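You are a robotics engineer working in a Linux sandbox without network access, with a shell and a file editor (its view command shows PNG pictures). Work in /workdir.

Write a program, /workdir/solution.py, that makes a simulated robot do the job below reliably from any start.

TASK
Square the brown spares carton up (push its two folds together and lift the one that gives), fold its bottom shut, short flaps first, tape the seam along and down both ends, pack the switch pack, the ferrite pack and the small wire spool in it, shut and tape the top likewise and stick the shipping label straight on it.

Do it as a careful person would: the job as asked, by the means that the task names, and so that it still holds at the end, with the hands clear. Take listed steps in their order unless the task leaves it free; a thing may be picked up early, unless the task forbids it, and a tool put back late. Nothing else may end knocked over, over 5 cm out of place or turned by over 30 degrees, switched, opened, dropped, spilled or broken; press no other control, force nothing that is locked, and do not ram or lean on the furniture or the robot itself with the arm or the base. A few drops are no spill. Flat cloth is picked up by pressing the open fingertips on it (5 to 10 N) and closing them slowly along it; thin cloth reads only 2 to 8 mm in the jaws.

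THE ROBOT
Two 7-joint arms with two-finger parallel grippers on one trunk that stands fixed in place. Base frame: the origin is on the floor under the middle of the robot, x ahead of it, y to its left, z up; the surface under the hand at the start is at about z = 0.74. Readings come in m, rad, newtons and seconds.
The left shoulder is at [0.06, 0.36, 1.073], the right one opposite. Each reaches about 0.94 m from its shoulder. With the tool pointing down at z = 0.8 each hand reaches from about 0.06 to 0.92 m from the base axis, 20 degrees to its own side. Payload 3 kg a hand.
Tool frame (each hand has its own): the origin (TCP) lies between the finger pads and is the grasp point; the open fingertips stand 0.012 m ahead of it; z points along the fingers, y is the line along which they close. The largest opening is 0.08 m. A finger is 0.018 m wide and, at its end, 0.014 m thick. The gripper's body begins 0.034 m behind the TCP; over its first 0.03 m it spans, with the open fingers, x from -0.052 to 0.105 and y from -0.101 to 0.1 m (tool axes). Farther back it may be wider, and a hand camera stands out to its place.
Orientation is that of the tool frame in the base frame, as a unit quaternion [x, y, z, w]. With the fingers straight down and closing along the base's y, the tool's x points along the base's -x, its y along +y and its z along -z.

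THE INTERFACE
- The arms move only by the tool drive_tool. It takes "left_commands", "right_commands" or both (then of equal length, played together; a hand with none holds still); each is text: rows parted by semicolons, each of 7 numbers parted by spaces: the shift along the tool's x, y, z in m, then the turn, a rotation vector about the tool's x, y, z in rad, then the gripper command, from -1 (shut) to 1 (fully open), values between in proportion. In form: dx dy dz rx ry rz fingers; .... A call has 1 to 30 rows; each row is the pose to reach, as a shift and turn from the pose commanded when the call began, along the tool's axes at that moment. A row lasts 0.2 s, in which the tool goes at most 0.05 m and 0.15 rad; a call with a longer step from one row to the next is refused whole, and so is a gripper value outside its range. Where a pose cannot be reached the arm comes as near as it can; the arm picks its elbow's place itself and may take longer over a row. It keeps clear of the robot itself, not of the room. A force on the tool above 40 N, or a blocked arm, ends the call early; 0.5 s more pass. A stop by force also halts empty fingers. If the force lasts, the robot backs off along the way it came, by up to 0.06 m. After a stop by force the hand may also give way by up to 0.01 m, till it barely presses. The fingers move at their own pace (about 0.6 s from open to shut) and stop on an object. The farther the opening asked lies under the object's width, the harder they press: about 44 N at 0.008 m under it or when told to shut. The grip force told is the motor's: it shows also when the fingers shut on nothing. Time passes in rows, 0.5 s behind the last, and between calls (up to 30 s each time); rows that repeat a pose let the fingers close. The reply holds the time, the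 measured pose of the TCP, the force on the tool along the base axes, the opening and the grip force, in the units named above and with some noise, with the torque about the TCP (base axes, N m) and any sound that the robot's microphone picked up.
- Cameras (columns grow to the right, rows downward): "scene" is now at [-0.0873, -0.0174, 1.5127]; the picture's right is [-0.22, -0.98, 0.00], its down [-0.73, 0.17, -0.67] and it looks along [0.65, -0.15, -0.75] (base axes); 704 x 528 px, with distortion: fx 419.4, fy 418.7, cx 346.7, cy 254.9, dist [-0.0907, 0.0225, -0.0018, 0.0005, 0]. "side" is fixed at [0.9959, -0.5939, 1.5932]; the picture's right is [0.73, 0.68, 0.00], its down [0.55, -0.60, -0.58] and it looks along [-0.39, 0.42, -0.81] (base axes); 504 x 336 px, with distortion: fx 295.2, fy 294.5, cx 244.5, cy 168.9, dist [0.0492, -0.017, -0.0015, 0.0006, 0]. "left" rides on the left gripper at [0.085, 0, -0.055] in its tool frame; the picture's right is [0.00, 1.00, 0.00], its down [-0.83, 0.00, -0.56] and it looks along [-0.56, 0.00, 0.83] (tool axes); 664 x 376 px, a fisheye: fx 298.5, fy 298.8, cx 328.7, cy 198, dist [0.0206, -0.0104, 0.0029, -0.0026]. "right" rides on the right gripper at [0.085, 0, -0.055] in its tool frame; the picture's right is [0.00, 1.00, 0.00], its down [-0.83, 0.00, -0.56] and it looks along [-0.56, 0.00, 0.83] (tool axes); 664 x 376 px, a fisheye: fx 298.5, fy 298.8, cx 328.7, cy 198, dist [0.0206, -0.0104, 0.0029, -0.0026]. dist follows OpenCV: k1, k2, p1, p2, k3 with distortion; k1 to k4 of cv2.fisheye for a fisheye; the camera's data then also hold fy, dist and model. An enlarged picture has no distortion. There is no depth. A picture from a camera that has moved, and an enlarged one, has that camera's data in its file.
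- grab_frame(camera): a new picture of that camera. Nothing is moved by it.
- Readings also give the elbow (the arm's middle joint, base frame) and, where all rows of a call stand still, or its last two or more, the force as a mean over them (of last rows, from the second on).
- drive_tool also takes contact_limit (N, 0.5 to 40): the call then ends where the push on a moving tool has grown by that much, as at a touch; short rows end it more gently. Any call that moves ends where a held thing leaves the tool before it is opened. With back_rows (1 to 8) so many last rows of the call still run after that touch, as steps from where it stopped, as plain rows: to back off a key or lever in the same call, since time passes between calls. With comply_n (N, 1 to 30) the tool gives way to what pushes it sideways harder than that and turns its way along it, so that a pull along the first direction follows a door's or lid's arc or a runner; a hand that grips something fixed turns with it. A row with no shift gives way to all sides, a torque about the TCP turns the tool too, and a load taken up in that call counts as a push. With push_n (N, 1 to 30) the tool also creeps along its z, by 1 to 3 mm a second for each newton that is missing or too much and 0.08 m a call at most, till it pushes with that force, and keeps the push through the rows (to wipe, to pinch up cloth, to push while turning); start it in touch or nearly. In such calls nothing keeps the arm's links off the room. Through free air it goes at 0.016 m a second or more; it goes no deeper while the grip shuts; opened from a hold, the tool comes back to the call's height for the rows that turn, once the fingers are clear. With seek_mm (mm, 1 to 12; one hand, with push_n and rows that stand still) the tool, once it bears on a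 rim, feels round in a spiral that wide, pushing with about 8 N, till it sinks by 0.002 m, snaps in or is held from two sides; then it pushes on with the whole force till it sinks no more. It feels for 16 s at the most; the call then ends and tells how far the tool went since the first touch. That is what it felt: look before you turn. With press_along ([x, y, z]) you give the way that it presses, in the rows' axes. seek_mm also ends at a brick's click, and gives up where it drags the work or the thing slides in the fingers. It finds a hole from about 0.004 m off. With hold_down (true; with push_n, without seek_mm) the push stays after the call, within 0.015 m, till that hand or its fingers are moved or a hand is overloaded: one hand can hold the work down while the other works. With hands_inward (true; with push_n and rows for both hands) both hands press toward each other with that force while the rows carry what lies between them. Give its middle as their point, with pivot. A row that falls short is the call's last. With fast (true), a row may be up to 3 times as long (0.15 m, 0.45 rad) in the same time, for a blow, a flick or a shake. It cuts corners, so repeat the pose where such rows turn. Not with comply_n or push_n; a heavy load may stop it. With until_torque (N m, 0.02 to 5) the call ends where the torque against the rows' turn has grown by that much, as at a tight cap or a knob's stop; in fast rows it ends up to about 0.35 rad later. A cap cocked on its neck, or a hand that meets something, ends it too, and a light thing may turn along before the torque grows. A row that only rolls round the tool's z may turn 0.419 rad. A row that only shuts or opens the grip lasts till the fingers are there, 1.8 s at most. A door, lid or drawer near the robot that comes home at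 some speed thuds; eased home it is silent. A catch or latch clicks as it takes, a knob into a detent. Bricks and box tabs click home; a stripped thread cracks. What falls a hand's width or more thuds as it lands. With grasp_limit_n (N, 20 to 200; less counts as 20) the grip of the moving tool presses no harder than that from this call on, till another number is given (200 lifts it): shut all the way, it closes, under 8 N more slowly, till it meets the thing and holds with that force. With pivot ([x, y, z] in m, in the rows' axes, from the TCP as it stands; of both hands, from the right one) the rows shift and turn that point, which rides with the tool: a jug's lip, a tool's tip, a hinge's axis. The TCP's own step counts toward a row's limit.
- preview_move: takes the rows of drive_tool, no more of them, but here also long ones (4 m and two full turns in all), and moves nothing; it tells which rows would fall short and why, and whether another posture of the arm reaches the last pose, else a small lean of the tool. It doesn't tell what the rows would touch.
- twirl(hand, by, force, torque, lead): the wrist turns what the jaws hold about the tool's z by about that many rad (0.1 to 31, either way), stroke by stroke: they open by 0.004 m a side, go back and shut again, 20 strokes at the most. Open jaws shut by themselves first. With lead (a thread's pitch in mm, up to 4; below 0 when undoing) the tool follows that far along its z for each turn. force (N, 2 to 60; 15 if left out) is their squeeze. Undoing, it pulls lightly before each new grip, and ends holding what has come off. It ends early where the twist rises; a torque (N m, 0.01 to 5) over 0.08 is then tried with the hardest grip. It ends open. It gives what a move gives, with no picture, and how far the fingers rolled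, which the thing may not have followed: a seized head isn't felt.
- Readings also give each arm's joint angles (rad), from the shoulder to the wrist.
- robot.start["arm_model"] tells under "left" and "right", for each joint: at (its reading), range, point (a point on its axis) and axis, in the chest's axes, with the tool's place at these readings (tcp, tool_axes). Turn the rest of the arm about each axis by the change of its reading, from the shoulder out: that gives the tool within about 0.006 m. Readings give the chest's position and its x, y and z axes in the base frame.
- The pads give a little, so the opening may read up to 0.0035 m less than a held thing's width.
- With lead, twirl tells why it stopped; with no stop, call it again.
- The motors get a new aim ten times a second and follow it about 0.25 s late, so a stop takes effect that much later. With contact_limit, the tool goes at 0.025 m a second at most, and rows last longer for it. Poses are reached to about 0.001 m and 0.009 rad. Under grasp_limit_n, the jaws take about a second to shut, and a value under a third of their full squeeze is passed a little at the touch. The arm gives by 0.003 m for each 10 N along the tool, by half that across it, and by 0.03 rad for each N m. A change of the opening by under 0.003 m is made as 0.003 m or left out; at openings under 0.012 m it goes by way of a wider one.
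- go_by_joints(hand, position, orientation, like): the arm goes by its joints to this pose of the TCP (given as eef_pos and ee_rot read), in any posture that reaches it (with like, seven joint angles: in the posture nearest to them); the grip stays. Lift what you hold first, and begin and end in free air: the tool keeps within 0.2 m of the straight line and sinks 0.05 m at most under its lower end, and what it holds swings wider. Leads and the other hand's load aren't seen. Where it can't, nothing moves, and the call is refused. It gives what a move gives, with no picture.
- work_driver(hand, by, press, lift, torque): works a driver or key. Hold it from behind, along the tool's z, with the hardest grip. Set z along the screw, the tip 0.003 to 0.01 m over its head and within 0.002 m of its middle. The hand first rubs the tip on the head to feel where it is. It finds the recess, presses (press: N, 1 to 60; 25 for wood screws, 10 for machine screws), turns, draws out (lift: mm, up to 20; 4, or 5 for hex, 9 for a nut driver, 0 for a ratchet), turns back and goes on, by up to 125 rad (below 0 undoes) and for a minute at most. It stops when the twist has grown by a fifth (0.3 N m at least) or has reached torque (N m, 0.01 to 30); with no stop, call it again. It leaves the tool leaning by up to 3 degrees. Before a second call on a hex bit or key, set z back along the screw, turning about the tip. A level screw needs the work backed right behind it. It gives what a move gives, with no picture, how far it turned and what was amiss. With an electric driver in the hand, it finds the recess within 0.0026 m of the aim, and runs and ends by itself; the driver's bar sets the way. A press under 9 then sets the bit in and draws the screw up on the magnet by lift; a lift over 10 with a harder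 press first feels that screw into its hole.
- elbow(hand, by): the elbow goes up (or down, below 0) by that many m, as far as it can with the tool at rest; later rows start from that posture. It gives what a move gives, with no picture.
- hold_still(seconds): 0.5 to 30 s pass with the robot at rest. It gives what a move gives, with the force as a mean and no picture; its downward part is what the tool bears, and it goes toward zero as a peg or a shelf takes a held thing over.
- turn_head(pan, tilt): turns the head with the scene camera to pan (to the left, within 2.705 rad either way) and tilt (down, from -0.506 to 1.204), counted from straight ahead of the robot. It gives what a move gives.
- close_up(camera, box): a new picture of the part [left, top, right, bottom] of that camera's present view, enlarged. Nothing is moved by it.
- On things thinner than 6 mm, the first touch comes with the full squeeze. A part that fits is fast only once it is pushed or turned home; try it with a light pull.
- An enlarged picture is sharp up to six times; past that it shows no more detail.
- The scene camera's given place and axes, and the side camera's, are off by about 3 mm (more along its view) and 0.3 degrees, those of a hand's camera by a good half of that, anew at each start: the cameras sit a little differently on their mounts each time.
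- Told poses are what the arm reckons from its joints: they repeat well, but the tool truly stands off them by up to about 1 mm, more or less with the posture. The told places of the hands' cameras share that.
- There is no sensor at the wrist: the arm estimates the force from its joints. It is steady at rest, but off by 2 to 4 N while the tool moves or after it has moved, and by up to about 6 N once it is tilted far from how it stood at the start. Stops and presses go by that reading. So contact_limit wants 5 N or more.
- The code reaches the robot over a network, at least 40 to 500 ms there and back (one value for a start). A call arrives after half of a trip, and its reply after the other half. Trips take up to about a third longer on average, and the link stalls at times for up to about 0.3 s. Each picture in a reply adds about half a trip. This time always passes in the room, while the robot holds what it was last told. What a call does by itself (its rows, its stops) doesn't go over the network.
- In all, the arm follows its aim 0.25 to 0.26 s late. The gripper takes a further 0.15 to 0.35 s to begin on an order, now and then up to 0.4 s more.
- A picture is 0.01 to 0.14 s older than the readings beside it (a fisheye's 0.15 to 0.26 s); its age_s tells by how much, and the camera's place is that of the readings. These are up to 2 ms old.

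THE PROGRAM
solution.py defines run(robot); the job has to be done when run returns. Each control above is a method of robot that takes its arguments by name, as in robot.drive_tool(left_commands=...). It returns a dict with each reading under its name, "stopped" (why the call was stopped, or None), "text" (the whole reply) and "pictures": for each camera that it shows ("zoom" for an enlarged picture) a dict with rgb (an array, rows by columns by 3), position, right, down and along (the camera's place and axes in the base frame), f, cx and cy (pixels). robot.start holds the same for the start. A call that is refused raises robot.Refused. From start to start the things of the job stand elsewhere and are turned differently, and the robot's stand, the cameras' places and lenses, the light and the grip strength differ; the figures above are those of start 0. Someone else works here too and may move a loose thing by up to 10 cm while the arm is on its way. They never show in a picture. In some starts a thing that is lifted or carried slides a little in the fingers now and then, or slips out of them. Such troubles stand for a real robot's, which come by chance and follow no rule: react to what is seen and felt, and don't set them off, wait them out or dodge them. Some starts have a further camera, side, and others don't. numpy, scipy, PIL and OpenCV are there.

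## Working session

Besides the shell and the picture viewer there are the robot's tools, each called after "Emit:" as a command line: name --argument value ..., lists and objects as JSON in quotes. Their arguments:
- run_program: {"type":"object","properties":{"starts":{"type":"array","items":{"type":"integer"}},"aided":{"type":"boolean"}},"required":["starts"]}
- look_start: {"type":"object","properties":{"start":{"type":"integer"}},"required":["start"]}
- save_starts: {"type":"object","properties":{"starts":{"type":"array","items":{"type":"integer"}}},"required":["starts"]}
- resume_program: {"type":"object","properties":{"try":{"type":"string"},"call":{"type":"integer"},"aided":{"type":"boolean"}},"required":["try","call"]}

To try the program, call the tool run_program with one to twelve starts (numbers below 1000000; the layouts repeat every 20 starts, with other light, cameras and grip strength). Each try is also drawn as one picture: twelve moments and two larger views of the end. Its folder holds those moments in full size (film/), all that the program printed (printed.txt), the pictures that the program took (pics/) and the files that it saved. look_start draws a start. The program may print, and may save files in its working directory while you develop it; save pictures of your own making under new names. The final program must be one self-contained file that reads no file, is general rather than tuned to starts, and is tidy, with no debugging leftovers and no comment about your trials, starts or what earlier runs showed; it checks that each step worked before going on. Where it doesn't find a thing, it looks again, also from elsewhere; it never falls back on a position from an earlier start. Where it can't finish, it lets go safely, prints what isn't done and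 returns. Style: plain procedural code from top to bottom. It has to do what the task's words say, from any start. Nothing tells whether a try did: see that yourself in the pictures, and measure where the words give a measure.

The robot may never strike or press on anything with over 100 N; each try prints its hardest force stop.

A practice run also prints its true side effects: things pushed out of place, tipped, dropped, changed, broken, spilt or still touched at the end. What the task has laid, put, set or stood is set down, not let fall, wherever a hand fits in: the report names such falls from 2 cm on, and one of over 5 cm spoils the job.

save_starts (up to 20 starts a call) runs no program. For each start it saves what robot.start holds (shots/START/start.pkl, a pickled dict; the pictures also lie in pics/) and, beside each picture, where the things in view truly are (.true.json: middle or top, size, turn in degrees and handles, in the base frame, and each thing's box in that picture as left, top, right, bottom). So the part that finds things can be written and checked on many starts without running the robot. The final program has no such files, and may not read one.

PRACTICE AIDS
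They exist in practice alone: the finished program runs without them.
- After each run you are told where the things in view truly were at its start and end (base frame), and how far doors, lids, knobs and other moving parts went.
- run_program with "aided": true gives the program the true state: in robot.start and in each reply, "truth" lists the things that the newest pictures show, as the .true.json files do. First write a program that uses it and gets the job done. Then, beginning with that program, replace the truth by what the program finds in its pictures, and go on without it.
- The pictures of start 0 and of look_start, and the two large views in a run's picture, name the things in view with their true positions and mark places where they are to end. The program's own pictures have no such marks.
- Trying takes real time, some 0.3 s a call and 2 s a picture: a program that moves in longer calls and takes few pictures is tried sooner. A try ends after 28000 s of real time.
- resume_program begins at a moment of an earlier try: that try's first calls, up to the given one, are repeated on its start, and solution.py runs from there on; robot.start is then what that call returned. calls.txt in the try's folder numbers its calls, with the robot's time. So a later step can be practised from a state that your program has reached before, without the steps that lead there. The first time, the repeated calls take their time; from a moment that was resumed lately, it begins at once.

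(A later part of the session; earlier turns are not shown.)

View /workdir/runs/097_start218/film.png

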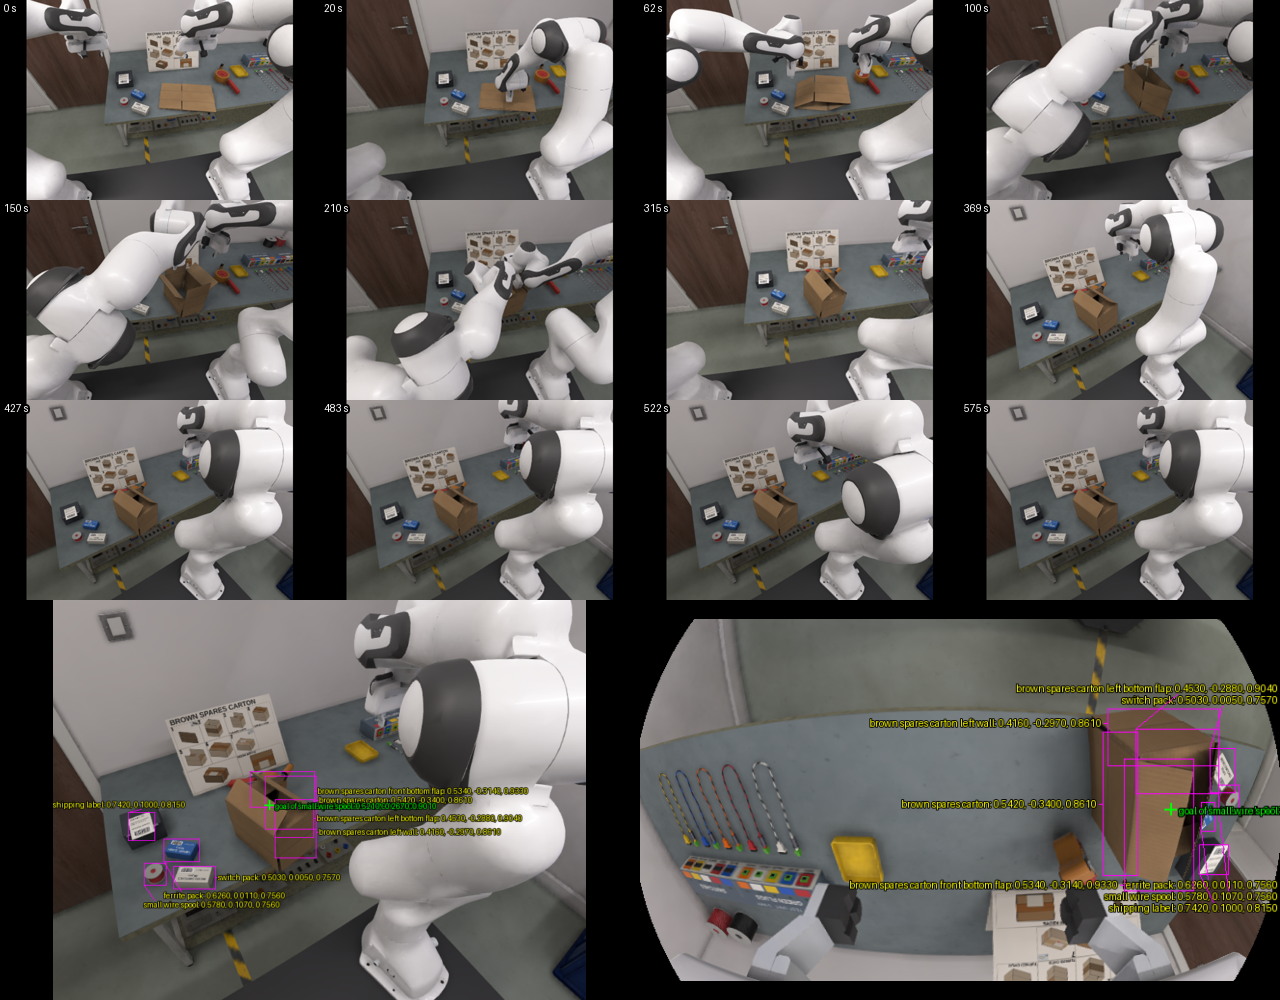

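```bash
cd /workdir; sed -n 420,900p solution.py
```

```text
    angle, k = np.arctan2(off, z), picture['dist']
    if picture['model'] == 'fisheye':
        scale = angle * np.polyval([*k[::-1], 1], angle ** 2) / off
        x, y, shown = x * scale, y * scale, angle < 1.08
    else:
        x, y, shown = x / z, y / z, angle < 1
        r2 = x * x + y * y
        scale = np.polyval([k[4], k[1], k[0], 1], r2)
        x, y = x * scale + 2 * k[2] * x * y + k[3] * (r2 + 2 * x * x), y * scale + k[2] * (r2 + 2 * y * y) + 2 * k[3] * x * y
    return np.float32(np.where(shown, [picture['cx'] + picture['f'] * x, picture['cy'] + picture['fy'] * y], -9999))


def picture_of(camera):
    """A new picture, with the logarithm of its colours."""
    picture = call('grab_frame', camera=camera)['pictures'][camera]
    return dict(picture, name=camera, log=np.log(cv2.GaussianBlur(picture['rgb'].astype(np.float32), (0, 0), 0.7) + 8))


def pictures_of(*cameras):
    """New pictures whose colours are NaN where an arm is in the way."""
    pictures = [picture_of(camera) for camera in cameras]
    for picture in pictures:
        for hand in HANDS:
            centres, radii = arm_balls(hand, reading(hand, 'joint angles')[None])[0], BALLS[:, 4]
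            if hand == picture['name']:
                (point, axes), half = pose_of(hand), reading(hand, 'width') / 2 + 0.007
                centres, radii = point + [axes @ vec(0, y, z) for y in (-half, half) for z in (0.003, -0.01, -0.023)], 0.012
            sizes = picture['f'] * radii / np.linalg.norm(centres - picture['position'], axis=1)
            for (column, row), size in zip(pixels(picture, centres).T, sizes):
                cv2.circle(picture['log'], (int(column), int(row)), int(size), [np.nan] * 3, -1)
    return pictures


def tint_at(picture, colour, points):
    """How strongly the picture shows the colour at the points; NaN where it does not show them."""
    return (cv2.remap(picture['log'], *pixels(picture, points), cv2.INTER_LINEAR, borderValue=[np.nan] * 3) * colour).sum(-1)


def block(centre, size, turn=0):
    return [centre, *(rot(Z, turn) * size / 2).T]


def disc(centre, radius, height):
    return [block(centre, vec(2 * radius * 0.99, 2 * radius * 0.2, height), turn) for turn in np.arange(0, 180, 22.5)]


def on_table(slabs, values):
    slabs = np.array(slabs) @ rot(Z, values[2]).T
    slabs[:, 0] += (values[0], values[1], TABLE)
    return slabs


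def carton_slabs(shear, upper, lower):
    """The carton about the middle of its walls; upper holds the angles of the near, far, left and right flap."""
    s, c = sincos(shear)
    slabs = []
    for (across, along, out, half), angle in zip([(-0.11 * X, 0.075 * vec(c, s, 0), vec(-s, c, 0), 0.042),
                                                  (0.11 * X, 0.075 * vec(c, s, 0), vec(s, -c, 0), 0.042),
                                                  (0.075 * vec(c, s, 0), 0.11 * X, Y, 0.0455),
                                                  (-0.075 * vec(c, s, 0), 0.11 * X, -Y, 0.0455)], upper):
        middle = across + SKIN * out
        slabs.append([middle, along, SKIN * out, half * Z])
        for end, (sf, cf) in ((Z, sincos(angle)), (-Z, sincos(lower))):
            tip = (cf * end - sf * out) * FLAP / 2
            slabs.append([middle + half * end + tip, along * 0.985, SKIN * (cf * out + sf * end), tip])
    return np.array(slabs)


def lying_carton(values):
    s, c = sincos(values[3])
    slabs = carton_slabs(values[3], [0] * 4, 0) @ np.array([-Y, Z, -X])
    slabs[:, 0] += (0, -0.075 * c, 0.075 * s + 2 * SKIN)
    return on_table(slabs, values)


def standing_carton(values):
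    slabs = carton_slabs(values[3], values[4:], 0 if box['rim'] == HIGH_RIM else 90)
    slabs[:, 0, 2] += box['rim'] - 0.0455
    return on_table(slabs, values)


def edge_marks(slabs):
    """Places along all edges: the slab's number, the edge's axis, and the shares of the slab's four vectors."""
    marks = []
    for number, axis in itertools.product(range(len(slabs)), range(3)):
        count = int(np.linalg.norm(slabs[number, 1 + axis]) / 0.004)
        for share, a, b in itertools.product((2 * np.arange(count) + 1) / max(count, 1) - 1, (-1, 1), (-1, 1)):
            marks.append((number, axis, 1, *np.roll((share, a, b), axis)))
    marks = np.array(marks)
    return marks[:, 0].astype(int), marks[:, 1].astype(int), marks[:, 2:]


def form_of(shape, parts, **facts):
    """A form in which a thing may lie. Its parts are pairs of slabs and a colour; each shows against the later ones."""
    slabs, colours, ranks = zip(*[(slab, colour, rank) for rank, (part, colour) in enumerate(parts) for slab in part])
    marks = edge_marks(np.array(slabs))
    return dict(facts, shape=shape, marks=marks, colours=np.array(colours)[marks[0]], ranks=np.array(ranks))


def rigid(slabs, colour, **facts):
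    return form_of(lambda values: on_table(slabs, values), [(slabs, colour)], **facts)


def pack_forms(colour, length, width, height):
    """A pack flat or on its side, showing by its top alone or as a whole."""
    return [rigid([block((size[2] - deep / 2) * Z, vec(*size[:2], deep))], colour, size=size)
            for size in (vec(length, width, height), vec(length, height, width)) for deep in (0.001, size[2])]


def gun_frame(values, roll, pitch, height):
    """The tape gun's origin and axes: x runs from the handle to the roller, z away from the side plate."""
    axes = rot(Z, values[2]) @ rot(Y, pitch + values[3] * (roll != 0)) @ rot(X, roll)
    return vec(*values[:2], TABLE + height) - axes @ ROLL, axes


def gun_form(*lie):
    """The gun, rolled about its handle; its values are the place of the tape roll, the turn and a further pitch."""
    def shape(values):
        origin, axes = gun_frame(values, *lie)
        return np.array(red + tape + plate) @ axes.T + np.outer([1, 0, 0, 0], origin)

    red = [block(vec(-0.0875, -0.017, 0), vec(0.131, *size)) for size in ((0.022, 0.024), (0.012, 0.034))]
    red += disc(ROLL, 0.036, 0.049)
    tape = disc(ROLL, 0.054, 0.048) + [block(vec(0.088, -0.054, 0), vec(0.12, 0.002, 0.048), -9.5)]
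    plate = [[vec(0.0125, -0.003, -0.028), vec(0.0525, -0.004, 0), 0.031 * Y, 0.001 * Z],
             [vec(0.1, -0.028, -0.028), vec(0.045, -0.026, 0), vec(0.008, 0.015, 0), 0.001 * Z]]
    return form_of(shape, [(red, RED), (tape, BROWN), (plate, 0 * WHITE)], lie=lie)


ROLL, ROLLER = vec(0.037, 0.009, 0), vec(0.1425, -0.051, -0.001)  # in the gun's own axes
LYING, STANDING = (form_of(shape, [(carton_slabs(90, [0] * 4, 0), BROWN)]) for shape in (lying_carton, standing_carton))
FORMS = {'switch pack': pack_forms(WHITE, 0.1, 0.052, 0.034),
         'ferrite pack': pack_forms(BLUE, 0.09, 0.05, 0.032),
         'small wire spool': [rigid(disc(0.031 * Z, 0.027, 0.002), WHITE, size=vec(0.054, 0.054, 0.032)),
                              rigid(np.array(disc(0.027 * Y, 0.023, 0.028)) @ rot(X, 90).T, RED, size=vec(0.054, 0.032, 0.054))],
         'shipping label': [rigid([block(0.075 * Z, vec(0.1, 0.07, 0.001))], WHITE / 2.5)],
         'stuck label': [rigid([block((LOW_RIM + SKIN) * Z, vec(0.1, 0.07, 0.001))], BLUE)],
         'tape gun': [gun_form(0, 0, 0.029), gun_form(180, -6, 0.032), gun_form(90, -6.8, 0.056), gun_form(-90, -21, 0.054)]}
FLAT_GUN = FORMS['tape gun'][0]


def marked(slabs, marks):
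    return np.einsum('ij,ijk->ik', marks[2], slabs[marks[0]])


def rank_seen(form, slabs, eye, points):
    """Which part the line of sight through each point meets first; infinity where it meets none."""
    inverse = np.linalg.inv(slabs[:, 1:])
    origin, ray = (eye - slabs[:, :1]) @ inverse, (points - eye) @ inverse + 1e-12
    a, b = (-1 - origin) / ray, (1 - origin) / ray
    entry = np.minimum(a, b).max(2)
    met = entry < np.maximum(a, b).min(2)
    return np.where(met.any(0), form['ranks'][np.where(met, entry, np.inf).argmin(0)], np.inf)


def outline(form, slabs, eye):
    """The marks that lie on a part's outline as seen from the eye: their numbers, places and outward normals."""
    marks = form['marks']
    points = marked(slabs, marks)
    normals = np.cross(slabs[marks[0], 1 + marks[1]], points - eye)
    normals /= np.linalg.norm(normals, axis=1, keepdims=True) + 1e-12
    sides = sum((rank_seen(form, slabs, eye, points + step * normals) <= form['ranks'][marks[0]]) * -np.sign(step)
                for step in (-0.005, -0.0008, 0.0008, 0.007))
    chosen = np.flatnonzero((abs(sides) == 2) & form['colours'].any(1))
    return chosen, points[chosen], normals[chosen] * np.sign(sides[chosen, None])


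def search(form, pictures, guess, span, turns):
    """The values at which the outline matches best, within span of the guess and at the given turns."""
    step, best = max(0.008, span / 25), (-np.inf, guess)
    shifts = np.array([(x, y, 0) for x, y in itertools.product(np.arange(-span, span + 1e-6, step), repeat=2)])
    for turn in turns:
        values, score = guess + turn * np.eye(len(guess))[2], 0
        for picture in pictures:
            chosen, points, normals = (a[::1 + len(a) // 60] for a in outline(form, form['shape'](values), picture['position']))
            inner, outer = (tint_at(picture, form['colours'][chosen], points + side * 0.8 * step * normals + shifts[:, None])
                            for side in (-1, 1))
            worth = np.interp(inner - outer, [-0.1, 0.3, 1.3, 1.7], [-0.1, 0.3, 0.3, 0.1])
            score = score + np.nan_to_num(worth, nan=0.05).mean(1)
        if score.max() > best[0]:
            best = score.max(), values + np.r_[shifts[score.argmax(), :2], np.zeros(len(guess) - 2)]
    return best[1]


def fit(form, pictures, guess, spread):
    """Refines the values and the cameras' small offsets; also gives the share of the outline that is matched."""
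    shape, marks, count = form['shape'], form['marks'], len(guess)
    doubt = np.r_[spread, np.repeat([0.008 if p['name'] == 'scene' else 0.0018 for p in pictures], 3)]
    state_of_fit = np.zeros(len(doubt))
    for span in (0.02, 0.014, 0.009, 0.006, 0.004, 0.004):
        values, offsets = guess + (state_of_fit * doubt)[:count], (state_of_fit * doubt)[count:].reshape(-1, 3)
        slabs, rows, misses, shown = shape(values), [], [], 0
        slopes = np.stack([marked(shape(values + 0.01 * d) - slabs, marks) * 100 for d in np.diag(spread)], 1)
        for number, (picture, offset) in enumerate(zip(pictures, offsets)):
            chosen, points, normals = outline(form, slabs, picture['position'])
            if not len(chosen):
                continue
            steps, colour = np.linspace(-span, span, 41), form['colours'][chosen, None]
            across = (points + offset)[:, None] + steps[:, None] * normals[:, None]
            width = max(span / 6, 0.003 if picture['name'] == 'scene' else 0.001) * normals[:, None]
            drop = tint_at(picture, colour, across - width) - tint_at(picture, colour, across + width)
            shown += np.isfinite(drop[:, 20]).sum()
            drop = np.nan_to_num(drop)
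            peak = (np.minimum(drop, 0.35) + 0.2 * drop - 0.1 * (steps / span) ** 2).argmax(1)
            good = (drop[np.arange(len(peak)), peak] > 0.15) & (abs(peak - 20) < 20)
            row = np.zeros((len(peak), len(doubt)))
            row[:, :count] = np.einsum('ijk,ik->ij', slopes[chosen], normals)
            row[:, count + 3 * number:count + 3 * number + 3] = normals * doubt[count + 3 * number]
            rows.append(row[good])
            misses.append(steps[peak[good]])
        if not rows:
            return guess, 0.0
        rows, misses, change = np.vstack(rows), np.concatenate(misses), 0 * state_of_fit
        for tolerance in span * vec(1, 0.5, 0.3, 0.25, 0.25):
            weighted = rows.T / (1 + ((misses - rows @ change) / tolerance) ** 2) ** 2 / 0.003 ** 2
            change = np.linalg.solve(weighted @ rows + np.eye(len(doubt)), weighted @ misses - state_of_fit)
        state_of_fit = state_of_fit + change
    return guess + (state_of_fit * doubt)[:count], (abs(misses - rows @ change) < 0.002).sum() / max(shown, 20)


def look_for(choices, spread, cameras, span, turns, enough):
    """Fits each pair of a form and a guess, the likeliest first, and searches around them if none fits well enough."""
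    state['pictures'] = pictures = pictures_of(*cameras)
    fits = [(*fit(form, pictures, guess, spread[:len(guess)]), form) for form, guess in choices]
    for sought, around in choices:
        if max(match for _, match, _ in fits) < enough:
            place = search(sought, pictures, around, span, turns)[:3]
            fits += [(*fit(form, pictures, np.r_[place, guess[3:]], spread[:len(guess)]), form) for form, guess in choices]
    fits.sort(key=lambda result: result[1] + 0.1 * (result[2] is choices[0][0]))
    return fits[-1]


def face(point):
    ahead = point - vec(-0.1, 0, 1.5)
    call('turn_head', pan=float(np.arctan2(ahead[1], ahead[0])), tilt=float(np.arctan2(-ahead[2], np.hypot(*ahead[:2]))))


def find(name, choices, span, turns):
    """Looks for a thing from the head, then with the hands out of the way, then also from a hand before and beside it."""
    x, y = choices[0][1][:2]
    hand = 'left' if y > -0.15 else 'right'
    before, beside = (vec(0.42, y, 1.15), lean(-X)), (vec(np.clip(x, 0.4, 0.6), y + 0.08 * SIDE[hand], 1.1), lean(SIDE[hand] * Y))
    for view, least in ((None, 0.8), (None, 0.7), (before, 0.6), (beside, 0.55)):
        if view:
            bring({hand: [view]}, {hand: 1})
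        cameras = ['scene', hand] if view else ['scene']
        values, match, form = look_for(choices, vec(0.02, 0.02, 10, 8, 8, 8, 8, 8), cameras, span, turns, 0.88)
        if match > least:
            room[name], lies[name] = values, form
            return
        clear_away(*HANDS)
        face(vec(x, y, TABLE))
    raise RuntimeError('the %s was not found' % name)


def glimpse(name, hand, span=0.11):
    """Looks for a thing from the hand over it; tells whether it shows within span of where it was."""
    choices = [(form, room[name]) for form in sorted(FORMS[name], key=lambda form: form is not lies[name])]
    values, match, form = look_for(choices, vec(0.02, 0.02, 10, 8), [hand], span, range(-45, 46, 9), 0.66)
    if match > 0.58:
        room[name], lies[name] = values, form
    return match > 0.58


def see_near(name, hand):
    """Looks at a thing from the hand over it; gives how far it lies from where it was thought to."""
    before = room[name]
    check(glimpse(name, hand), 'the %s is not where it was' % name)
    return np.linalg.norm((room[name] - before)[:2])


def box_values():
    return vec(*box['foot'][:2], bearing(box['axes'][:, 0]), box['shear'], *box['flaps'])


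def put_box(values):
    box.update(foot=vec(*values[:2], TABLE), axes=rot(Z, values[2]), shear=values[3])


def see_lying(*shears, from_above=True):
    """Looks at the flat or opened carton; gives how far it lies from where it was thought to."""
    if from_above:
        bring({hand: [lookout(hand, 0, 0.17 * SIDE[hand] - 0.075, 0.26)] for hand in HANDS}, dict.fromkeys(HANDS, 1))
    before = box['foot']
    values, match, _ = look_for([(LYING, np.r_[box_values()[:3], shear]) for shear in shears],
                                vec(0.02, 0.02, 5, max(shears) / 4), HANDS + ('scene',), 0.14, range(-30, 31, 6), 0.75)
    check(match > 0.5, 'the carton was not seen lying')
    put_box(values)
    return np.linalg.norm(box['foot'] - before)


def fit_standing(cameras, doubt, others=()):
    """Takes the standing carton's place, shear and flaps from new pictures; others are further ways its flaps may stand."""
    choices = [(STANDING, np.r_[box_values()[:4], flaps]) for flaps in (box['flaps'], *others)]
    values, match, _ = look_for(choices, vec(0.02, 0.02, 5, *doubt), cameras, 0.14, range(-30, 31, 10), 0.65)
    check(match > 0.5, 'the carton was not seen standing')
    put_box(values)
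    box['flaps'] = values[4:]


def see_standing(hands=HANDS, doubt=(3, 10, 10, 10, 10), others=(), **expected):
    """Looks down on the standing carton from its sides and from the head."""
    box.update(expected)
    bring({hand: [lookout(hand, 0, 0.12 * SIDE[hand], box['rim'] + 0.19)] for hand in hands}, dict.fromkeys(hands, 1))
    fit_standing(hands + ('scene',), doubt, others)


def tape_is_whole():
    """Looks in from both ends at the seam and the end walls; all along, the tape shows in another shade than the card."""
    path = [(u, SKIN) for u in np.arange(-0.1, 0.11, 0.02)] + [(HALF_LENGTH + SKIN, -down) for down in (0.012, 0.028, 0.047)]
    tints, box['flaps'] = [], [90] * 4
    rise(['left'])
    for end in (-1, 1):
        bring({'right': [placed((vec(0.13 * end, -0.03, box['rim'] + 0.07), lean(end * X, 10)))]}, {'right': 1})
        fit_standing(['right'], (3, 2, 2, 4, 4))
        across = np.outer([-0.04, -0.012, 0.012, 0.04], box['axes'][:, 1] + box['axes'][:, 0] / np.tan(np.radians(box['shear'])))
        points = np.array([on_box(end * u, 0, box['rim'] + z) + across for u, z in path])
        shades = [tint_at(state['pictures'][0], colour, points) @ vec(-0.5, 0.5, 0.5, -0.5) for colour in np.eye(3)]
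        tints.append(np.linalg.norm(shades, axis=0))
    near, far = tints
    return not (np.r_[np.fmax(near[:11], far[10::-1]), near[11:13], far[11:13]] < 0.065).any()


def see_inside(name):
    """Where along the carton the latest pictures show the thing's colour in it, if they do."""
    colour, level, least = {'switch pack': (BLUE, -0.3, 60), 'ferrite pack': (BLUE, 0.3, 40),
                            'small wire spool': (RED, 0.3, 4)}[name]
    grid = np.stack(np.meshgrid(np.arange(-0.1, 0.101, 0.004), np.arange(-0.064, 0.065, 0.004), [0.04]), -1)[:, :, 0]
    shown = np.zeros(grid.shape[:2], bool)
    for picture in state['pictures']:
        eye = (picture['position'] - box['foot']) @ box['axes']
        at_rim = grid + (eye - grid) * (LOW_RIM - 0.04) / (eye[2] - 0.04)
        in_view = (abs(at_rim[..., :2]) < (0.104, 0.07)).all(-1)
        shown |= in_view & (tint_at(picture, colour, grid @ box['axes'].T + box['foot']) > level)
    return grid[shown, 0].mean() if shown.sum() >= least else None


def see_handle():
    """The depth of the gun's handle in the jaws and its tilt, from how wide it shows in the hand's camera."""
    picture, (point, axes) = picture_of('right'), pose_of('right')
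    eye = (picture['position'] - point) @ axes
    middles, steps = np.array([(x, 0, -0.022) for x in np.arange(0.01, 0.07, 0.002)]), np.arange(0, 0.05, 0.0001)[:, None]
    lit = tint_at(picture, WHITE / 1.2, middles[:, None] @ axes.T + point)[:, 0] > np.log(28)
    if lit.sum() < 22:  # the handle has swung against the camera and darkens its picture
        return -0.008, 13.5
    sides = [tint_at(picture, RED, (middles[:, None] + steps * way) @ axes.T + point) for way in (Y, -Y)]
    spans = sum(np.cumprod(tint > tint[:, :1] / 2, 1).sum(1) * 0.0001 for tint in sides)
    shown = np.flatnonzero(lit * np.cumprod(((spans > 0.008) & (sides[0][:, 0] > 0.2) | ~lit)[::-1])[::-1])[2:]
    shown = shown[spans[shown] < np.minimum.accumulate(spans[shown][::-1])[::-1] + 0.001]  # not where the roll shows behind it
    check(len(shown) > 7, 'the tape gun does not show in the jaws')
    slope, depth = np.polyfit(*(eye + (middles[shown] - eye) * 0.022 / spans[shown, None]).T[::2], 1)
    return depth + 0.0125, -np.degrees(np.arctan(slope))


# ---------------------------------------------------------------- setting the carton up

# Fingers, body, camera and wrist, with some room about them: least x, most x, most |y| and most z in the tool's axes.
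HAND_PARTS = np.array([(-0.017, 0.017, 0.058, 0.016), (-0.028, 0.028, 0.108, -0.032),
                       (-0.06, 0.118, 0.03, -0.046), (-0.06, 0.06, 0.06, -0.1)])
FEEDER = np.array([block(vec(0.033, 0, 0.0375), vec(0.12, 0.118, 0.075)), block(0.066 * Z, vec(0.1, 0.07, 0.001))])
FEEDER_MARKS = edge_marks(FEEDER)


def fingertip_at(point, normal, axes, half_span=0.0):
    """The pose in which the nearest edge of the fingertips touches a surface at the point."""
    into = axes.T @ -normal
    return point - axes @ vec(0.008 * np.tanh(4 * into[0]), half_span * np.tanh(4 * into[1]), 0.012), axes


def on_flap(out, angle, radius, along=0.0):
    """A point on the outer face of an upper flap (0 degrees: upright, 90: shut) and the face's normal."""
    s, c = sincos(angle)
    if abs(out[0]) > 0.5:
        hinge = (box['rim'] - 0.004) * Z + out * HALF_LENGTH + along * Y
    else:
        hinge = box['rim'] * Z + out * HALF_WIDTH + along * X
    normal = c * out + s * Z
    return hinge + radius * (c * Z - s * out) + SKIN * normal, normal


def together(pose_for, *values):
    return {hand: [pose_for(hand, *np.atleast_1d(v)) for v in values] for hand in HANDS}


def joined(*goals):
    return {hand: sum((way[hand] for way in goals), []) for hand in goals[0]}


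def survey():
    """Finds the carton and the tape gun, and picks a place for the work within the carton's own patch of table."""
    box.update(foot=vec(0.57, -0.15, TABLE), axes=np.eye(3), rim=HIGH_RIM, top=0.02, flaps=[0] * 4, goods={})
    room['back'] = 0.75
    find('carton', [(LYING, vec(0.57, -0.15, 0, 2))], 0.32, range(-36, 37, 6))
    put_box(room['carton'])
    x, y = box['foot'][:2]
    near, aside = np.clip(0.54, x - 0.038, x + 0.035), max(y - 0.07, -0.27)
    turn = min(28, np.interp(near, [0.485, 0.53, 0.57, 0.6], [24, 21, 12, 3]) + np.interp(aside, [-0.25, -0.1], [0, 7]))
    room.update(back=x + 0.275, start=box['foot'], station=dict(foot=vec(near - 0.012, aside, TABLE), axes=rot(Z, turn)))
    find('tape gun', [(FLAT_GUN, vec(x + 0.08, y - 0.37, 0, 0))], 0.22, range(-48, 49, 8))


def obstacles():
    """Points along the edges of the standing carton and the label feeder."""
    points = marked(standing_carton(box_values()), STANDING['marks'])[::2]
    return np.r_[points, marked(on_table(FEEDER, room['shipping label']), FEEDER_MARKS)] if 'shipping label' in room else points


def crowding(pose, points):
    """How many of the points the hand meets as it comes to that pose along its fingers."""
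    x, y, z = ((points - pose[0]) @ pose[1]).T[..., None]
    least, most, wide, deep = HAND_PARTS.T
    return ((x > least) & (x < most) & (abs(y) < wide) & (z < deep)).sum()


def slide(hand, pose, opening, by):
    """Draws a thing over the table, with the fingertips on its top in that pose."""
    bring({hand: [back(pose, 0.16), pose, shifted(pose, by)]}, {hand: opening})
    move(hand, back(up(pose, 0.01), 0.03), up(pose, 0.01), step=0.02)
    check(move(hand, up(pose, -0.012), step=0.0008, contact_limit=5)['stopped'], 'there is nothing under the fingers')
    move(hand, up(aim(hand), -0.002), step=0.001)
    move(hand, shifted(aim(hand), by), step=0.006, push_n=8, press_along=downward(hand))
    move(hand, up(aim(hand), 0.01), back(up(aim(hand), 0.01), 0.12))


def draw_clear(name, hand, height, by):
    """Slides a thing of that height, with the hand leaning so that it has room."""
    def way(degrees, direction):
        pose = fingertip_at(vec(*room[name][:2], TABLE + height), Z, lean(box['axes'] @ rot(Z, direction) @ X, degrees))
        return {hand: [pose, shifted(pose, by), back(pose, 0.1)]}

    points = obstacles()
    counts = {choice: sum(crowding(pose, points) for pose in way(*choice)[hand])
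              for choice in itertools.product((-15, -35, 28), range(0, 360, 30))}
    slide(hand, way(*easiest(way, [choice for choice in counts if counts[choice] == min(counts.values())]))[hand][0], -0.6, by)
    room[name] = np.r_[room[name][:2] + by[:2], room[name][2:]]


def make_room():
    """Draws the flat carton to its own patch of table, with room for a hand toward the tape gun and the right shoulder."""
    roll, across, place = vec(*room['tape gun'][:2], TABLE), box['axes'][:, 1], room['start']
    if place[0] < 0.5 and place[1] < -0.12:
        place = vec(0.53, *place[1:])
    by = place + across * max(0, 0.366 + (roll - place) @ across) - box['foot']
    if np.linalg.norm(by) > 0.03 or by @ across > 0.01:
        hand = 'left' if box['foot'][1] > -0.08 else 'right'
        clear_away(OTHER[hand])
        slide(hand, placed(fingertip_at(vec(0, -0.075, 0.0105), Z, lean(SIDE[hand] * Y))), 0.2, by)
        see_lying(2)


def push_folds():
    """Pushes the flat carton's two folds together and lifts the right one, which gives."""
    def edge(hand, y, z, degrees):
        axes = lean(SIDE[hand] * Y, degrees)
        return placed((vec(along, y, z) - axes @ vec(-0.0088, 0, 0.012), axes))

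    def beside(hand, height):
        return edge(hand, 0.121, 0.004 + height, 6) if hand == 'left' else edge(hand, -0.271, 0.008 + height, 4)

    def at(hand, angle):
        s, c = sincos(angle)
        if hand == 'left':
            return edge(hand, 0.101 + np.interp(angle, [12, 40], [0, 0.007]) + max(0, 0.034 - 0.068 * c / max(s, 0.1)), 0.004, 6)
        return edge(hand, -0.101 - 0.15 * c - np.interp(angle, [12, 40], [0, 0.006]), 0.003 + 0.15 * s, 4)

    along = 0
    bring(joined(together(beside, 0.06, 0), together(at, 2, 45, 93)), {'left': -1, 'right': -1})
    check(see_lying(2, from_above=False) < 0.012, 'the carton has been moved')
    for along in (0, 0.03, -0.03):
        go(together(beside, 0.06), step=0.02)
        if not go(together(beside, 0), step=0.0025, contact_limit=10)['stopped']:
            break
        go({hand: [up(aim(hand), 0.02)] for hand in HANDS})
    else:
        raise RuntimeError('the fingers have no room beside the folds')
    go(together(at, 2), step=0.004)
    box['top'] = 0.15
    easing = together(lambda hand, angle: at(hand, max(angle, 73) if hand == 'left' else angle), *range(88, 54, -5))
    play(joined(together(at, *np.arange(3, 31, 1.5), *range(33, 94, 3)), easing))
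    move('right', shifted(aim('right'), box['axes'] @ vec(0, -0.05, 0)), step=0.02)
    go({'left': [up(aim('left'), 0.2)], 'right': [up(aim('right'), 0.15)]})
```

```bash
cd /workdir; sed -n 900,1330p solution.py
```

```text
    go({'left': [up(aim('left'), 0.2)], 'right': [up(aim('right'), 0.15)]})
    see_lying(36, 2)
    check(box['shear'] > 20, 'the carton has not opened')


def flap_pinch(hand, outward, shear, leaning):
    """The pose that holds the hand's own long flap, spread by outward, of the carton standing at that shear."""
    side = SIDE[hand]
    (s, c), (ss, cs) = sincos(outward), sincos(shear)
    point = vec(side * (HALF_WIDTH * cs - 0.085), side * (HALF_WIDTH * ss + 0.058 * s), HIGH_RIM + 0.058 * c)
    return placed((point, rot(X, -side * outward) @ lean(-side * X, leaning)))


def stand_up():
    """Takes the opened carton by a long bottom flap and stands it on its top flaps at the place for the work."""
    shear, axes, found = box['shear'], box['axes'], dict(box)
    s, c = sincos(shear)

    def way(leaning):
        if lies['carton'] is STANDING:
            taking = [up(flap_pinch('left', 0, shear, leaning), height) for height in (0.1, 0.05, 0, 0.02, 0.04)]
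        else:
            pinch = on_box(-0.0455 - 0.057, 0.085 - 0.15 * c, 0.005 + 0.15 * s)
            pitched = [axes @ rot(Y, pitch - 90) @ lean(Y, leaning) for pitch in (45, 35, 60)]
            taking = [(pinch + axes @ vec(-0.05, 0.03, 0.10), pitched[0]), (pinch + axes @ vec(-0.05, 0, 0.005), pitched[1]),
                      (pinch, pitched[1]), (pinch + vec(0.02, 0, 0.08), pitched[1]),
                      (pinch + vec(0.07, 0.03, 0.20), rot(Z, -30) @ pitched[2])]
        box.update(room['station'])
        standing = flap_pinch('left', 0, shear, leaning)
        box.update(found)
        return {'left': taking + [up(standing, 0.065), standing]}

    clear_away('right')
    *taking, standing = way(*easiest(way, [(0,), (15,), (30,)]))['left']
    bring({'left': taking + [standing]}, {'left': 0.5})
    move('left', taking[1])
    move('left', taking[2], step=0.02)
    take_hold('left', 'carton', 0.0015, 0.007)
    box['top'] = HIGH_RIM + FLAP
    move('left', taking[3], step=0.012)
    move('left', *taking[4:], step=0.03)
    move('left', up(standing, 0.012), step=0.02)
    move('left', up(standing, -0.015), contact_limit=5)
    release('left', 0.3)
    move('left', up(standing, 0.07), step=0.02)
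    box.update(room['station'], shear=min(shear + 5, 90))


def square_up():
    """Holds both long flaps and bends the carton past square, so that it springs back square."""
    shear = box['shear']

    def parts(*leanings):
        def at(hand, outward, angle, away=0.0, lift=0.0):
            return up(back(flap_pinch(hand, outward, angle, leanings[hand == 'right']), away), lift)

        spread = max(0, -np.mean(box['flaps'][2:]))
        return (together(at, (25, shear, 0, 0.065), (spread, shear, 0, 0.065), (spread, shear)),
                together(at, *[(max(a, spread), shear + 0.4 * a) for a in (10, 20, 30, 40)],
                         *[(40, t) for t in np.linspace(shear + 30, 137, 7)]),
                together(at, *[(40, t) for t in range(130, 89, -10)], (30, 90), (20, 90)),
                together(at, (20, 90, 0.05), (20, 90, 0.05, 0.05)))

    choice = easiest(lambda *leanings: joined(*parts(*leanings)), [(30, 15), (15, 15), (15, 30), (0, 30), (30, 0)])
    coming, bending, easing, leaving = parts(*choice)
    bring(joined(coming, bending, easing, leaving), {'left': 0.4, 'right': 0.4})
    go(coming, step=0.02)
    set_grips({'left': -1, 'right': -1})
    check(min(reading(hand, 'width') for hand in HANDS) > 0.0015, 'a long flap was missed')
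    go(bending, step=0.012)
    go(easing, step=0.012)
    set_grips({'left': -0.3, 'right': -0.3})
    go(leaving, slack=0.1)
    see_standing(doubt=(8, 5, 5, 10, 10), shear=90, flaps=[0, 0, -20, -20])
    check(abs(box['shear'] - 90) < 7, 'the carton is not square')


def set_up():
    if state['again']:
        guess = box_values()[:3]
        find('carton', [(LYING, np.r_[guess, shear]) for shear in (2, 36)]
             + [(STANDING, np.r_[guess, shear, [0] * 4]) for shear in (42, 90)], 0.24, range(-90, 91, 10))
        put_box(room['carton'])
    if lies['carton'] is LYING:
        see_lying(box['shear'])
        if box['shear'] < 20:
            make_room()
            push_folds()
        stand_up()
    else:
        see_standing(doubt=(10, 5, 5, 15, 15), flaps=room['carton'][4:])
        off = np.linalg.norm(box['foot'] - room['station']['foot']) + np.linalg.norm(box['axes'] - room['station']['axes']) / 5
        if off > 0.06:
            stand_up()
    see_standing(doubt=(10, 5, 5, 8, 8))
    square_up()


# ---------------------------------------------------------------- folding the flaps

def spread_long_flaps():
    """Bends both long flaps outward, so that the hands get at the short flaps and into the carton."""
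    def at(hand, angle, lift=0.0):
        out = SIDE[hand] * Y
        point, normal = on_flap(out, -angle, 0.056)
        return up(placed(fingertip_at(point - 2 * SKIN * normal, -normal, lean(out, np.interp(angle, [0, 90], [22, 10])))), lift)

    if max(box['flaps'][2:]) > -40:
        bring(together(at, (-15, 0.08), -15, 45, 105, (55, 0.12)), {'left': -1, 'right': -1})
        go(together(at, -15), step=0.02)
        play(together(at, *range(-10, 106, 5), 105))
        go(together(at, 80, 55, (55, 0.12)), step=0.02)
        see_standing(flaps=[*box['flaps'][:2], -54, -54])
        check(max(box['flaps'][2:]) < -40, 'the long flaps do not stay spread')


def crease_short_flaps():
    """Pushes both short flaps shut at once, so that the carton stays put; they spring half way back."""
    def at(hand, angle, lift=0.0):
        side = SIDE[hand]
        point, normal = on_flap(-side * X, angle, np.interp(angle, [0, 80], [0.062, 0.052]))
        return up(placed(fingertip_at(point, normal, lean(side * unit(vec(-1, 1, 0)), 35 if side > 0 else 8), 0.012)), lift)

    bring(together(at, (-15, 0.06), -15, 45, 90, (35, 0.06)), {'left': -1, 'right': -1})
    go(together(at, -15), step=0.02)
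    play(together(at, *range(-10, 91, 5), 90))
    go(together(at, 75, 55, 35), step=0.015)
    go(together(at, (35, 0.06)))
    see_standing(flaps=[48, 48, *box['flaps'][2:]])
    check(min(box['flaps'][:2]) > 38, 'the short flaps are not creased')


def holder(u, v, height, yaw=0):
    """The left hand's pose with its open fingertips on the shut flaps."""
    return placed(fingertip_at(vec(u, v, box['rim'] + SKIN + height), Z, rot(Z, yaw) @ lean(Y, 45)))


def fold_long_flaps():
    """Folds the long flaps over the short ones; the left hand ends holding both of them down."""
    def at(hand, angle, out=0.0, lift=0.0):
        side = SIDE[hand]
        radius = np.interp(angle, [-50, 45, 90], [0.066, 0.056, 0.03 if side > 0 else 0.04])
        pose = fingertip_at(*on_flap(side * Y, angle, radius, -0.04 * side), lean(side * Y, 45 if side > 0 else 35))
        return placed(shifted(pose, vec(0, side * out, lift)))

    def astride(angle, lift=0.0):
        point = on_flap(Y, angle, np.interp(angle, [50, 90], [0.066, 0.0605]))[0]
        return holder(-0.045, point[1] - 0.016, point[2] - box['rim'] - SKIN + lift, 20)

    def on_short_flaps(height):
        axes = lean(-Y, 21, -X)
        return placed((vec(0.068, -0.042, box['rim'] - 0.002 + height) - axes @ vec(0, -0.03, 0.012), axes))

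    left, right = np.array(box['flaps'][2:]) - 12
    holding = [on_short_flaps(height) for height in (0.08, 0, 0, 0, 0.09) if max(left, right) < 0]
    around = [placed((vec(0.04, -0.17, box['rim'] + 0.12), lean(-Y, 35))),
              at('right', right, 0.03, 0.02), at('right', right, 0.015)]
    bring({'left': [at('left', left, 0.05, 0.09), at('left', left, 0.03, 0.01), at('left', 20)] + [at('left', 85)] * 5
           + [at('left', 40, 0, 0.01), astride(45), astride(90), holder(-0.04, 0.06, 0)],
           'right': holding + around[:2] + [at('right', 85)] * 4 + around[:1]}, {'left': 1, 'right': 0.5})
    if holding:
        move('right', on_short_flaps(0.02), step=0.015)
        move('right', on_short_flaps(-0.002), step=0.01)
    move('left', at('left', left, 0.03, 0.01), at('left', left, 0.015), step=0.025)
    play({'left': [at('left', angle) for angle in np.linspace(left, 85, 30)]})
    bear_down('left', 6)
    if holding:
        move('right', holding[-1])
    move('right', *around, grip=0.6, step=0.03)
    play({'right': [at('right', angle) for angle in np.linspace(right, 85, 30)]})
    bear_down('right', 10)
    move('left', *[at('left', angle) for angle in (75, 60, 45)], at('left', 40, 0, 0.01), astride(45, 0.01), step=0.015)
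    play({'left': [astride(angle) for angle in np.linspace(45, 88, 16)]})
    bear_down('left', 9)
    move('right', up(aim('right'), 0.01), shifted(aim('right'), box['axes'] @ vec(0, -0.05, 0.10)))
    see_standing(('right',), (3, 2, 2, 4, 4), [[88, 88, 88, 55]], flaps=[88] * 4)
    check(min(box['flaps']) > 80, 'the long flaps are not held shut')
    box['top'] = box['rim'] + 0.01


# ---------------------------------------------------------------- the tape gun

END = HALF_LENGTH + SKIN + 0.012  # the roller's axis when it touches an end wall


def gun_grasp(depth, tilt):
    """The right hand's pose in the gun's axes: on the handle, as close to the gun's weight as there is room."""
    axes = tool(-Z, Y) @ rot(Y, -tilt)
    return vec(-0.033, -0.017, 0) - depth * axes[:, 2], axes


def with_gun(origin, axes):
    point, hand_axes = state['gun grasp']
    return origin + axes @ point, axes @ hand_axes


def gun_flat(place):
    return with_gun(*gun_frame(room[place], *FLAT_GUN['lie']))


def handle_end(place, form):
    """The pose that holds the end of the handle from above, with the camera away from the roll."""
    origin, axes = gun_frame(room[place], *form['lie'])
    return vec(*(origin + axes @ vec(-0.133, -0.017, 0))[:2], TABLE + 0.016), lean(rot(Z, room[place][2]) @ -X)


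def gun_at(u, height, tilt, v=0.0):
    """The hand's pose with the roller at that height over the rim; the handle leans toward the robot by tilt."""
    s, c = sincos(tilt)
    axes = np.stack([s * X - c * Z, c * X + s * Z, -Y], 1)
    return placed(with_gun(vec(u, v, box['rim'] + height) - axes @ ROLLER, axes))


def hover(name, hand, grasp):
    """Looks at a thing from above and again from close by, following it if it has been moved meanwhile."""
    for _ in range(3):
        see_near(name, hand)
        move(hand, up(grasp(), 0.065))
        if see_near(name, hand) < 0.008:
            return
        move(hand, up(grasp(), 0.12))
    raise RuntimeError('the %s does not lie still' % name)


def take_gun(grasp, onward, name, newtons):
    """Takes the gun as it lies, in a posture that suits the way that follows."""
    form = lies['tape gun']
    bring({'right': [up(grasp(), 0.12), grasp()] + onward}, {'right': 0.4})
    hover('tape gun', 'right', grasp)
    check(lies['tape gun'] is form, 'the tape gun lies another way')
    room.setdefault('gun home', room['tape gun'])
    move('right', up(grasp(), 0.04), step=0.02)
    come_to('right', grasp())
    width = 0.034 if form['lie'][0] % 180 else 0.022
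    take_hold('right', name, width - 0.004, width + 0.003, newtons)
    move('right', up(grasp(), 0.03), step=0.01)


def see_gun_in_hand():
    depth, tilt = see_handle()
    state['gun grasp'] = gun_grasp(depth, tilt)
    return depth


def roller_place():
    """Where the roller is along the seam, and how high over the rim."""
    (point, axes), (grasp, grasp_axes) = aim('right'), state['gun grasp']
    u, _, height = (point + axes @ grasp_axes.T @ (ROLLER - grasp) - box['foot']) @ box['axes']
    return u, height - box['rim']


def put_gun_back():
    """Draws the gun clear of the carton and lays it where it was first taken."""
    if abs(aim('right')[1][2, 2]) < 0.7:
        u, height = roller_place()
        if height < 0.05:
            out = shifted(aim('right'), box['axes'][:, 0] * np.sign(u) * max(0, END + 0.012 - abs(u)) * (height < 0.005))
            move('right', out, up(out, 0.05 - height), step=0.015, slack=0.1)
        move('right', gun_at(0.55 - box['foot'][0], box['top'] - box['rim'] + 0.06, 0, -0.12), step=0.04, slack=0.1)
    home = gun_flat('gun home')
    move('right', up(home, 0.2), up(home, 0.12), step=0.04)
    move('right', up(home, 0.02), step=0.012)
    move('right', up(home, -0.001), contact_limit=8)
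    release('right', 0.1)
    move('right', up(home, 0.12))
    room['tape gun'], lies['tape gun'] = room['gun home'], FLAT_GUN
    see_near('tape gun', 'right')
    check(gun_is_home(), 'the tape gun does not lie as it lay')
    del room['gun home']


def gun_is_home():
    off = room['tape gun'] - room['gun home']
    return lies['tape gun'] is FLAT_GUN and np.linalg.norm(off[:2]) < 0.025 and abs(wrap(off[2])) < 12


def swinging(start, goal, long_way):
    """Level poses from the start to the goal that turn about the vertical, the short or the long way round."""
    angle = wrap(bearing(goal[1][:, 1]) - bearing(start[1][:, 1]))
    angle -= 360 * np.sign(angle) * long_way
    return [(start[0] + (goal[0] - start[0]) * min(1, 2 * share), rot(Z, angle * share) @ start[1])
            for share in np.linspace(0, 1, 7)]


def carry_gun_home():
    def way(long_way):
        start, goal = (up(gun_flat(place), box['top'] + 0.04) for place in ('tape gun', 'gun home'))
        return {'right': [gun_flat('tape gun')] + swinging(start, goal, long_way)}

    onward = way(*easiest(way, [(0,), (1,)]))['right'][1:]
    take_gun(lambda: gun_flat('tape gun'), onward, 'tape gun', 200)
    move('right', *onward, step=0.03)
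    put_gun_back()


def turn_gun_over():
    """Lifts the gun by the end of its handle, so that it swings down between the jaws, and lays it down the other way."""
    form, heading = lies['tape gun'], rot(Z, room['gun home'][2]) @ X
    roll = 0.42 * form['lie'][0] * (form['lie'][0] != 180)
    end = handle_end('gun home', FLAT_GUN)[0] + (0.035 if roll else 0.014) * Z

    def laying(angle, tilt, lift=0.0):
        s, c = sincos(angle)
        return end + 0.33 * (1 - s) * heading + (0.29 * c + (s - 1) * (end[2] - TABLE) + lift) * Z, lean(heading, tilt, -heading)

    def way(long_way):
        start = handle_end('tape gun', form)
        return {'right': [start] + swinging(up(start, 0.35), laying(30, 0, 0.11), long_way) + [laying(0, 58, 0.06)]
                + [laying(angle, np.interp(angle, [20, 90], [58, 20])) for angle in range(0, 91, 10)]
                + [(end, rot(heading, roll) @ laying(90, 20)[1])]}

    onward = way(*easiest(way, [(0,), (1,)]))['right'][1:]
    take_gun(lambda: handle_end('tape gun', form), onward, 'handle', 20)
    move('right', onward[0], step=0.02)
    move('right', *onward[1:8], step=0.03)
    move('right', *onward[8:], step=0.018)
    release('right', 0.7)
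    move('right', back(aim('right'), 0.06), up(back(aim('right'), 0.06), 0.08), step=0.02)
    room['tape gun'], lies['tape gun'] = room['gun home'], FLAT_GUN


def gun_way_out():
    """The shift after which the fallen gun lies beside the carton, well on the table and within the hand's reach."""
    roll, home = (vec(*room[place][:2], TABLE) for place in ('tape gun', 'gun home'))
    point, axes = gun_flat('tape gun') if lies['tape gun'] is FLAT_GUN else handle_end('tape gun', lies['tape gun'])
    across, points = box['axes'][:, 1], obstacles()
    if (roll - box['foot']) @ across > -0.14:
        return across * ((box['foot'] - roll) @ across - 0.2)
    toward = (home - 0.06 * X - (roll + point) / 2) * vec(1, 1, 0)
    for length in np.arange(0, np.linalg.norm(toward), 0.01):
        place = point + length * unit(toward)
        if (not crowding((place, axes), points) and (place - box['foot']) @ across < -0.14 and place[0] > room['start'][0] - 0.13
                and np.linalg.norm(place[:2] - (0.06, -0.36)) < 0.74):
            return (length + 0.02) * unit(toward) * (length > 0)
    return toward * (np.linalg.norm(toward) > 0.03)


def recover_gun():
    """Finds the gun where it has fallen, and lays it back as it lay."""
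    state['gun grasp'] = gun_grasp(-0.009, 5)
    middle = vec(*(room['gun home'][:2] + box['foot'][:2]) / 2, 0, 0)
    for _ in range(7):
        clear_away(*HANDS)
        find('tape gun', [(form, middle) for form in FORMS['tape gun']], 0.4, range(-180, 180, 10))
        if gun_is_home():
            del room['gun home']
        elif gun_way_out().any():
            draw_clear('tape gun', 'right', 0.108 if lies['tape gun']['lie'][0] % 180 else 0.058, gun_way_out())
        elif lies['tape gun'] is FLAT_GUN:
            carry_gun_home()
        else:
            turn_gun_over()
        if 'gun home' not in room:
            return
    raise RuntimeError('the tape gun is not back in its place')


# ---------------------------------------------------------------- taping

def roll_on_wall(end, tilt, stations):
    """Rolls on an end wall; at each station it tries the heights, pressing in ever more, till the tape is heard to come."""
    move('right', gun_at(end * (END + 0.009), stations[0][0], tilt), step=0.01)
    gap, heard = -0.001, ''
    for heights in stations:
        state['heard'] = ''
        if end < 0 and heights is not stations[0]:  # on the way down a pressed roller may jam
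            move('right', *[gun_at(-END - gap - 0.005, height, tilt) for height in (roller_place()[1], heights[0])], step=0.007)
        for height in heights:
            move('right', gun_at(end * (END + gap), height, tilt), step=0.007)
            if 'rip' in state['heard']:
                break
            gap = max(gap - 0.0015, -0.014)
        heard += state['heard']
    check(end < 0 or 'rip' in heard, 'the tape does not come off the gun')
    return height, gap


def lay_tape():
    """Sticks the tape up the far end wall, along the seam and down the near wall, and cuts it."""
    def on_top(u, height=SKIN + 0.012):
        return gun_at(u, height, np.interp(u, [-0.1, 0, 0.1], [30, 0, -3]))

    def roll_on_top(places):
        height = roller_place()[1]
        move('right', *[on_top(u, height) for u in places], step=0.006, push_n=9, press_along=downward('right'))

    state['gun grasp'] = gun_grasp(-0.009, 5)
    upright = [up(gun_flat('tape gun'), 0.2), gun_at(0.6 - box['foot'][0], 0.07, 0, -0.12), gun_at(END + 0.012, 0.04, -3)]
    onward = [gun_at(END, -0.04, -3), on_top(0.1), on_top(0), on_top(-0.1), gun_at(-END - 0.01, 0, 52), gun_at(-END, -0.04, 52),
              gun_at(-END - 0.02, -0.04, 38), gun_at(-END - 0.02, 0.05, 38), gun_at(0.55 - box['foot'][0], 0.07, 0, -0.12)]
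    take_gun(lambda: gun_flat('tape gun'), upright + onward + upright[:1], 'tape gun', 200)
    move('right', *upright, step=0.03)
    check(see_gun_in_hand() < 0.008, 'the tape gun has slid in the jaws')
    bear_down('left', 19)
    move('right', gun_at(END + 0.012, 0.02, -3))
    _, gap = roll_on_wall(1, -3, [[-0.043] * 7, [-0.028] * 3, [-0.01] * 3])
    move('right', gun_at(END + gap, 0.026, -3), on_top(0.1, 0.026), on_top(0.1, 0.016), step=0.008)
    play({'right': [aim('right')] * 12}, push_n=9, press_along=downward('right'))
    roll_on_top([0.05])
    move('left', up(aim('left'), 0.015), step=0.008)
    move('left', holder(-0.04, 0.06, 0.015), holder(-0.04, 0.06, 0.002), step=0.015)
    bear_down('left', 19)
    roll_on_top(np.linspace(0.04, -0.1, 15))
    move('right', gun_at(-0.108, roller_place()[1], 35), gun_at(-END - 0.004, 0.017, 45), gun_at(-END - 0.009, 0, 52), step=0.008)
    height, gap = roll_on_wall(-1, 52, [[-0.01] * 9, [-0.026] * 3, [-0.032, -0.036, -0.039, -0.042, -0.045, -0.048]])
    state['heard'] = ''
    for tilt in (46, 42, 38, 34, 30):
        move('right', gun_at(-END - gap - 0.001, height, tilt), step=0.005)
        if 'snap' in state['heard']:
            break
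    move('right', gun_at(-END - 0.015, height, tilt), step=0.008, slack=0.02)
    see_gun_in_hand()


def shut():
    """Folds the upper flaps shut, short ones first, and tapes them."""
    others = [[0, 0, -54, -54], [48, 48, -54, -54], [48, 48, 0, -54], [88, 88, 49, -54], [88, 88, 49, 49], [88] * 4]
    if 'gun home' in room:
        see_standing(others=others)
        recover_gun()
    if state['again']:
        see_standing(others=others)
        if min(box['flaps']) > 80 and tape_is_whole():
            return
    box['top'] = box['rim'] + FLAP
    if max(box['flaps'][2:]) < 20 and min(box['flaps'][:2]) < 38:
        spread_long_flaps()
        crease_short_flaps()
    fold_long_flaps()
    lay_tape()
    put_gun_back()
```

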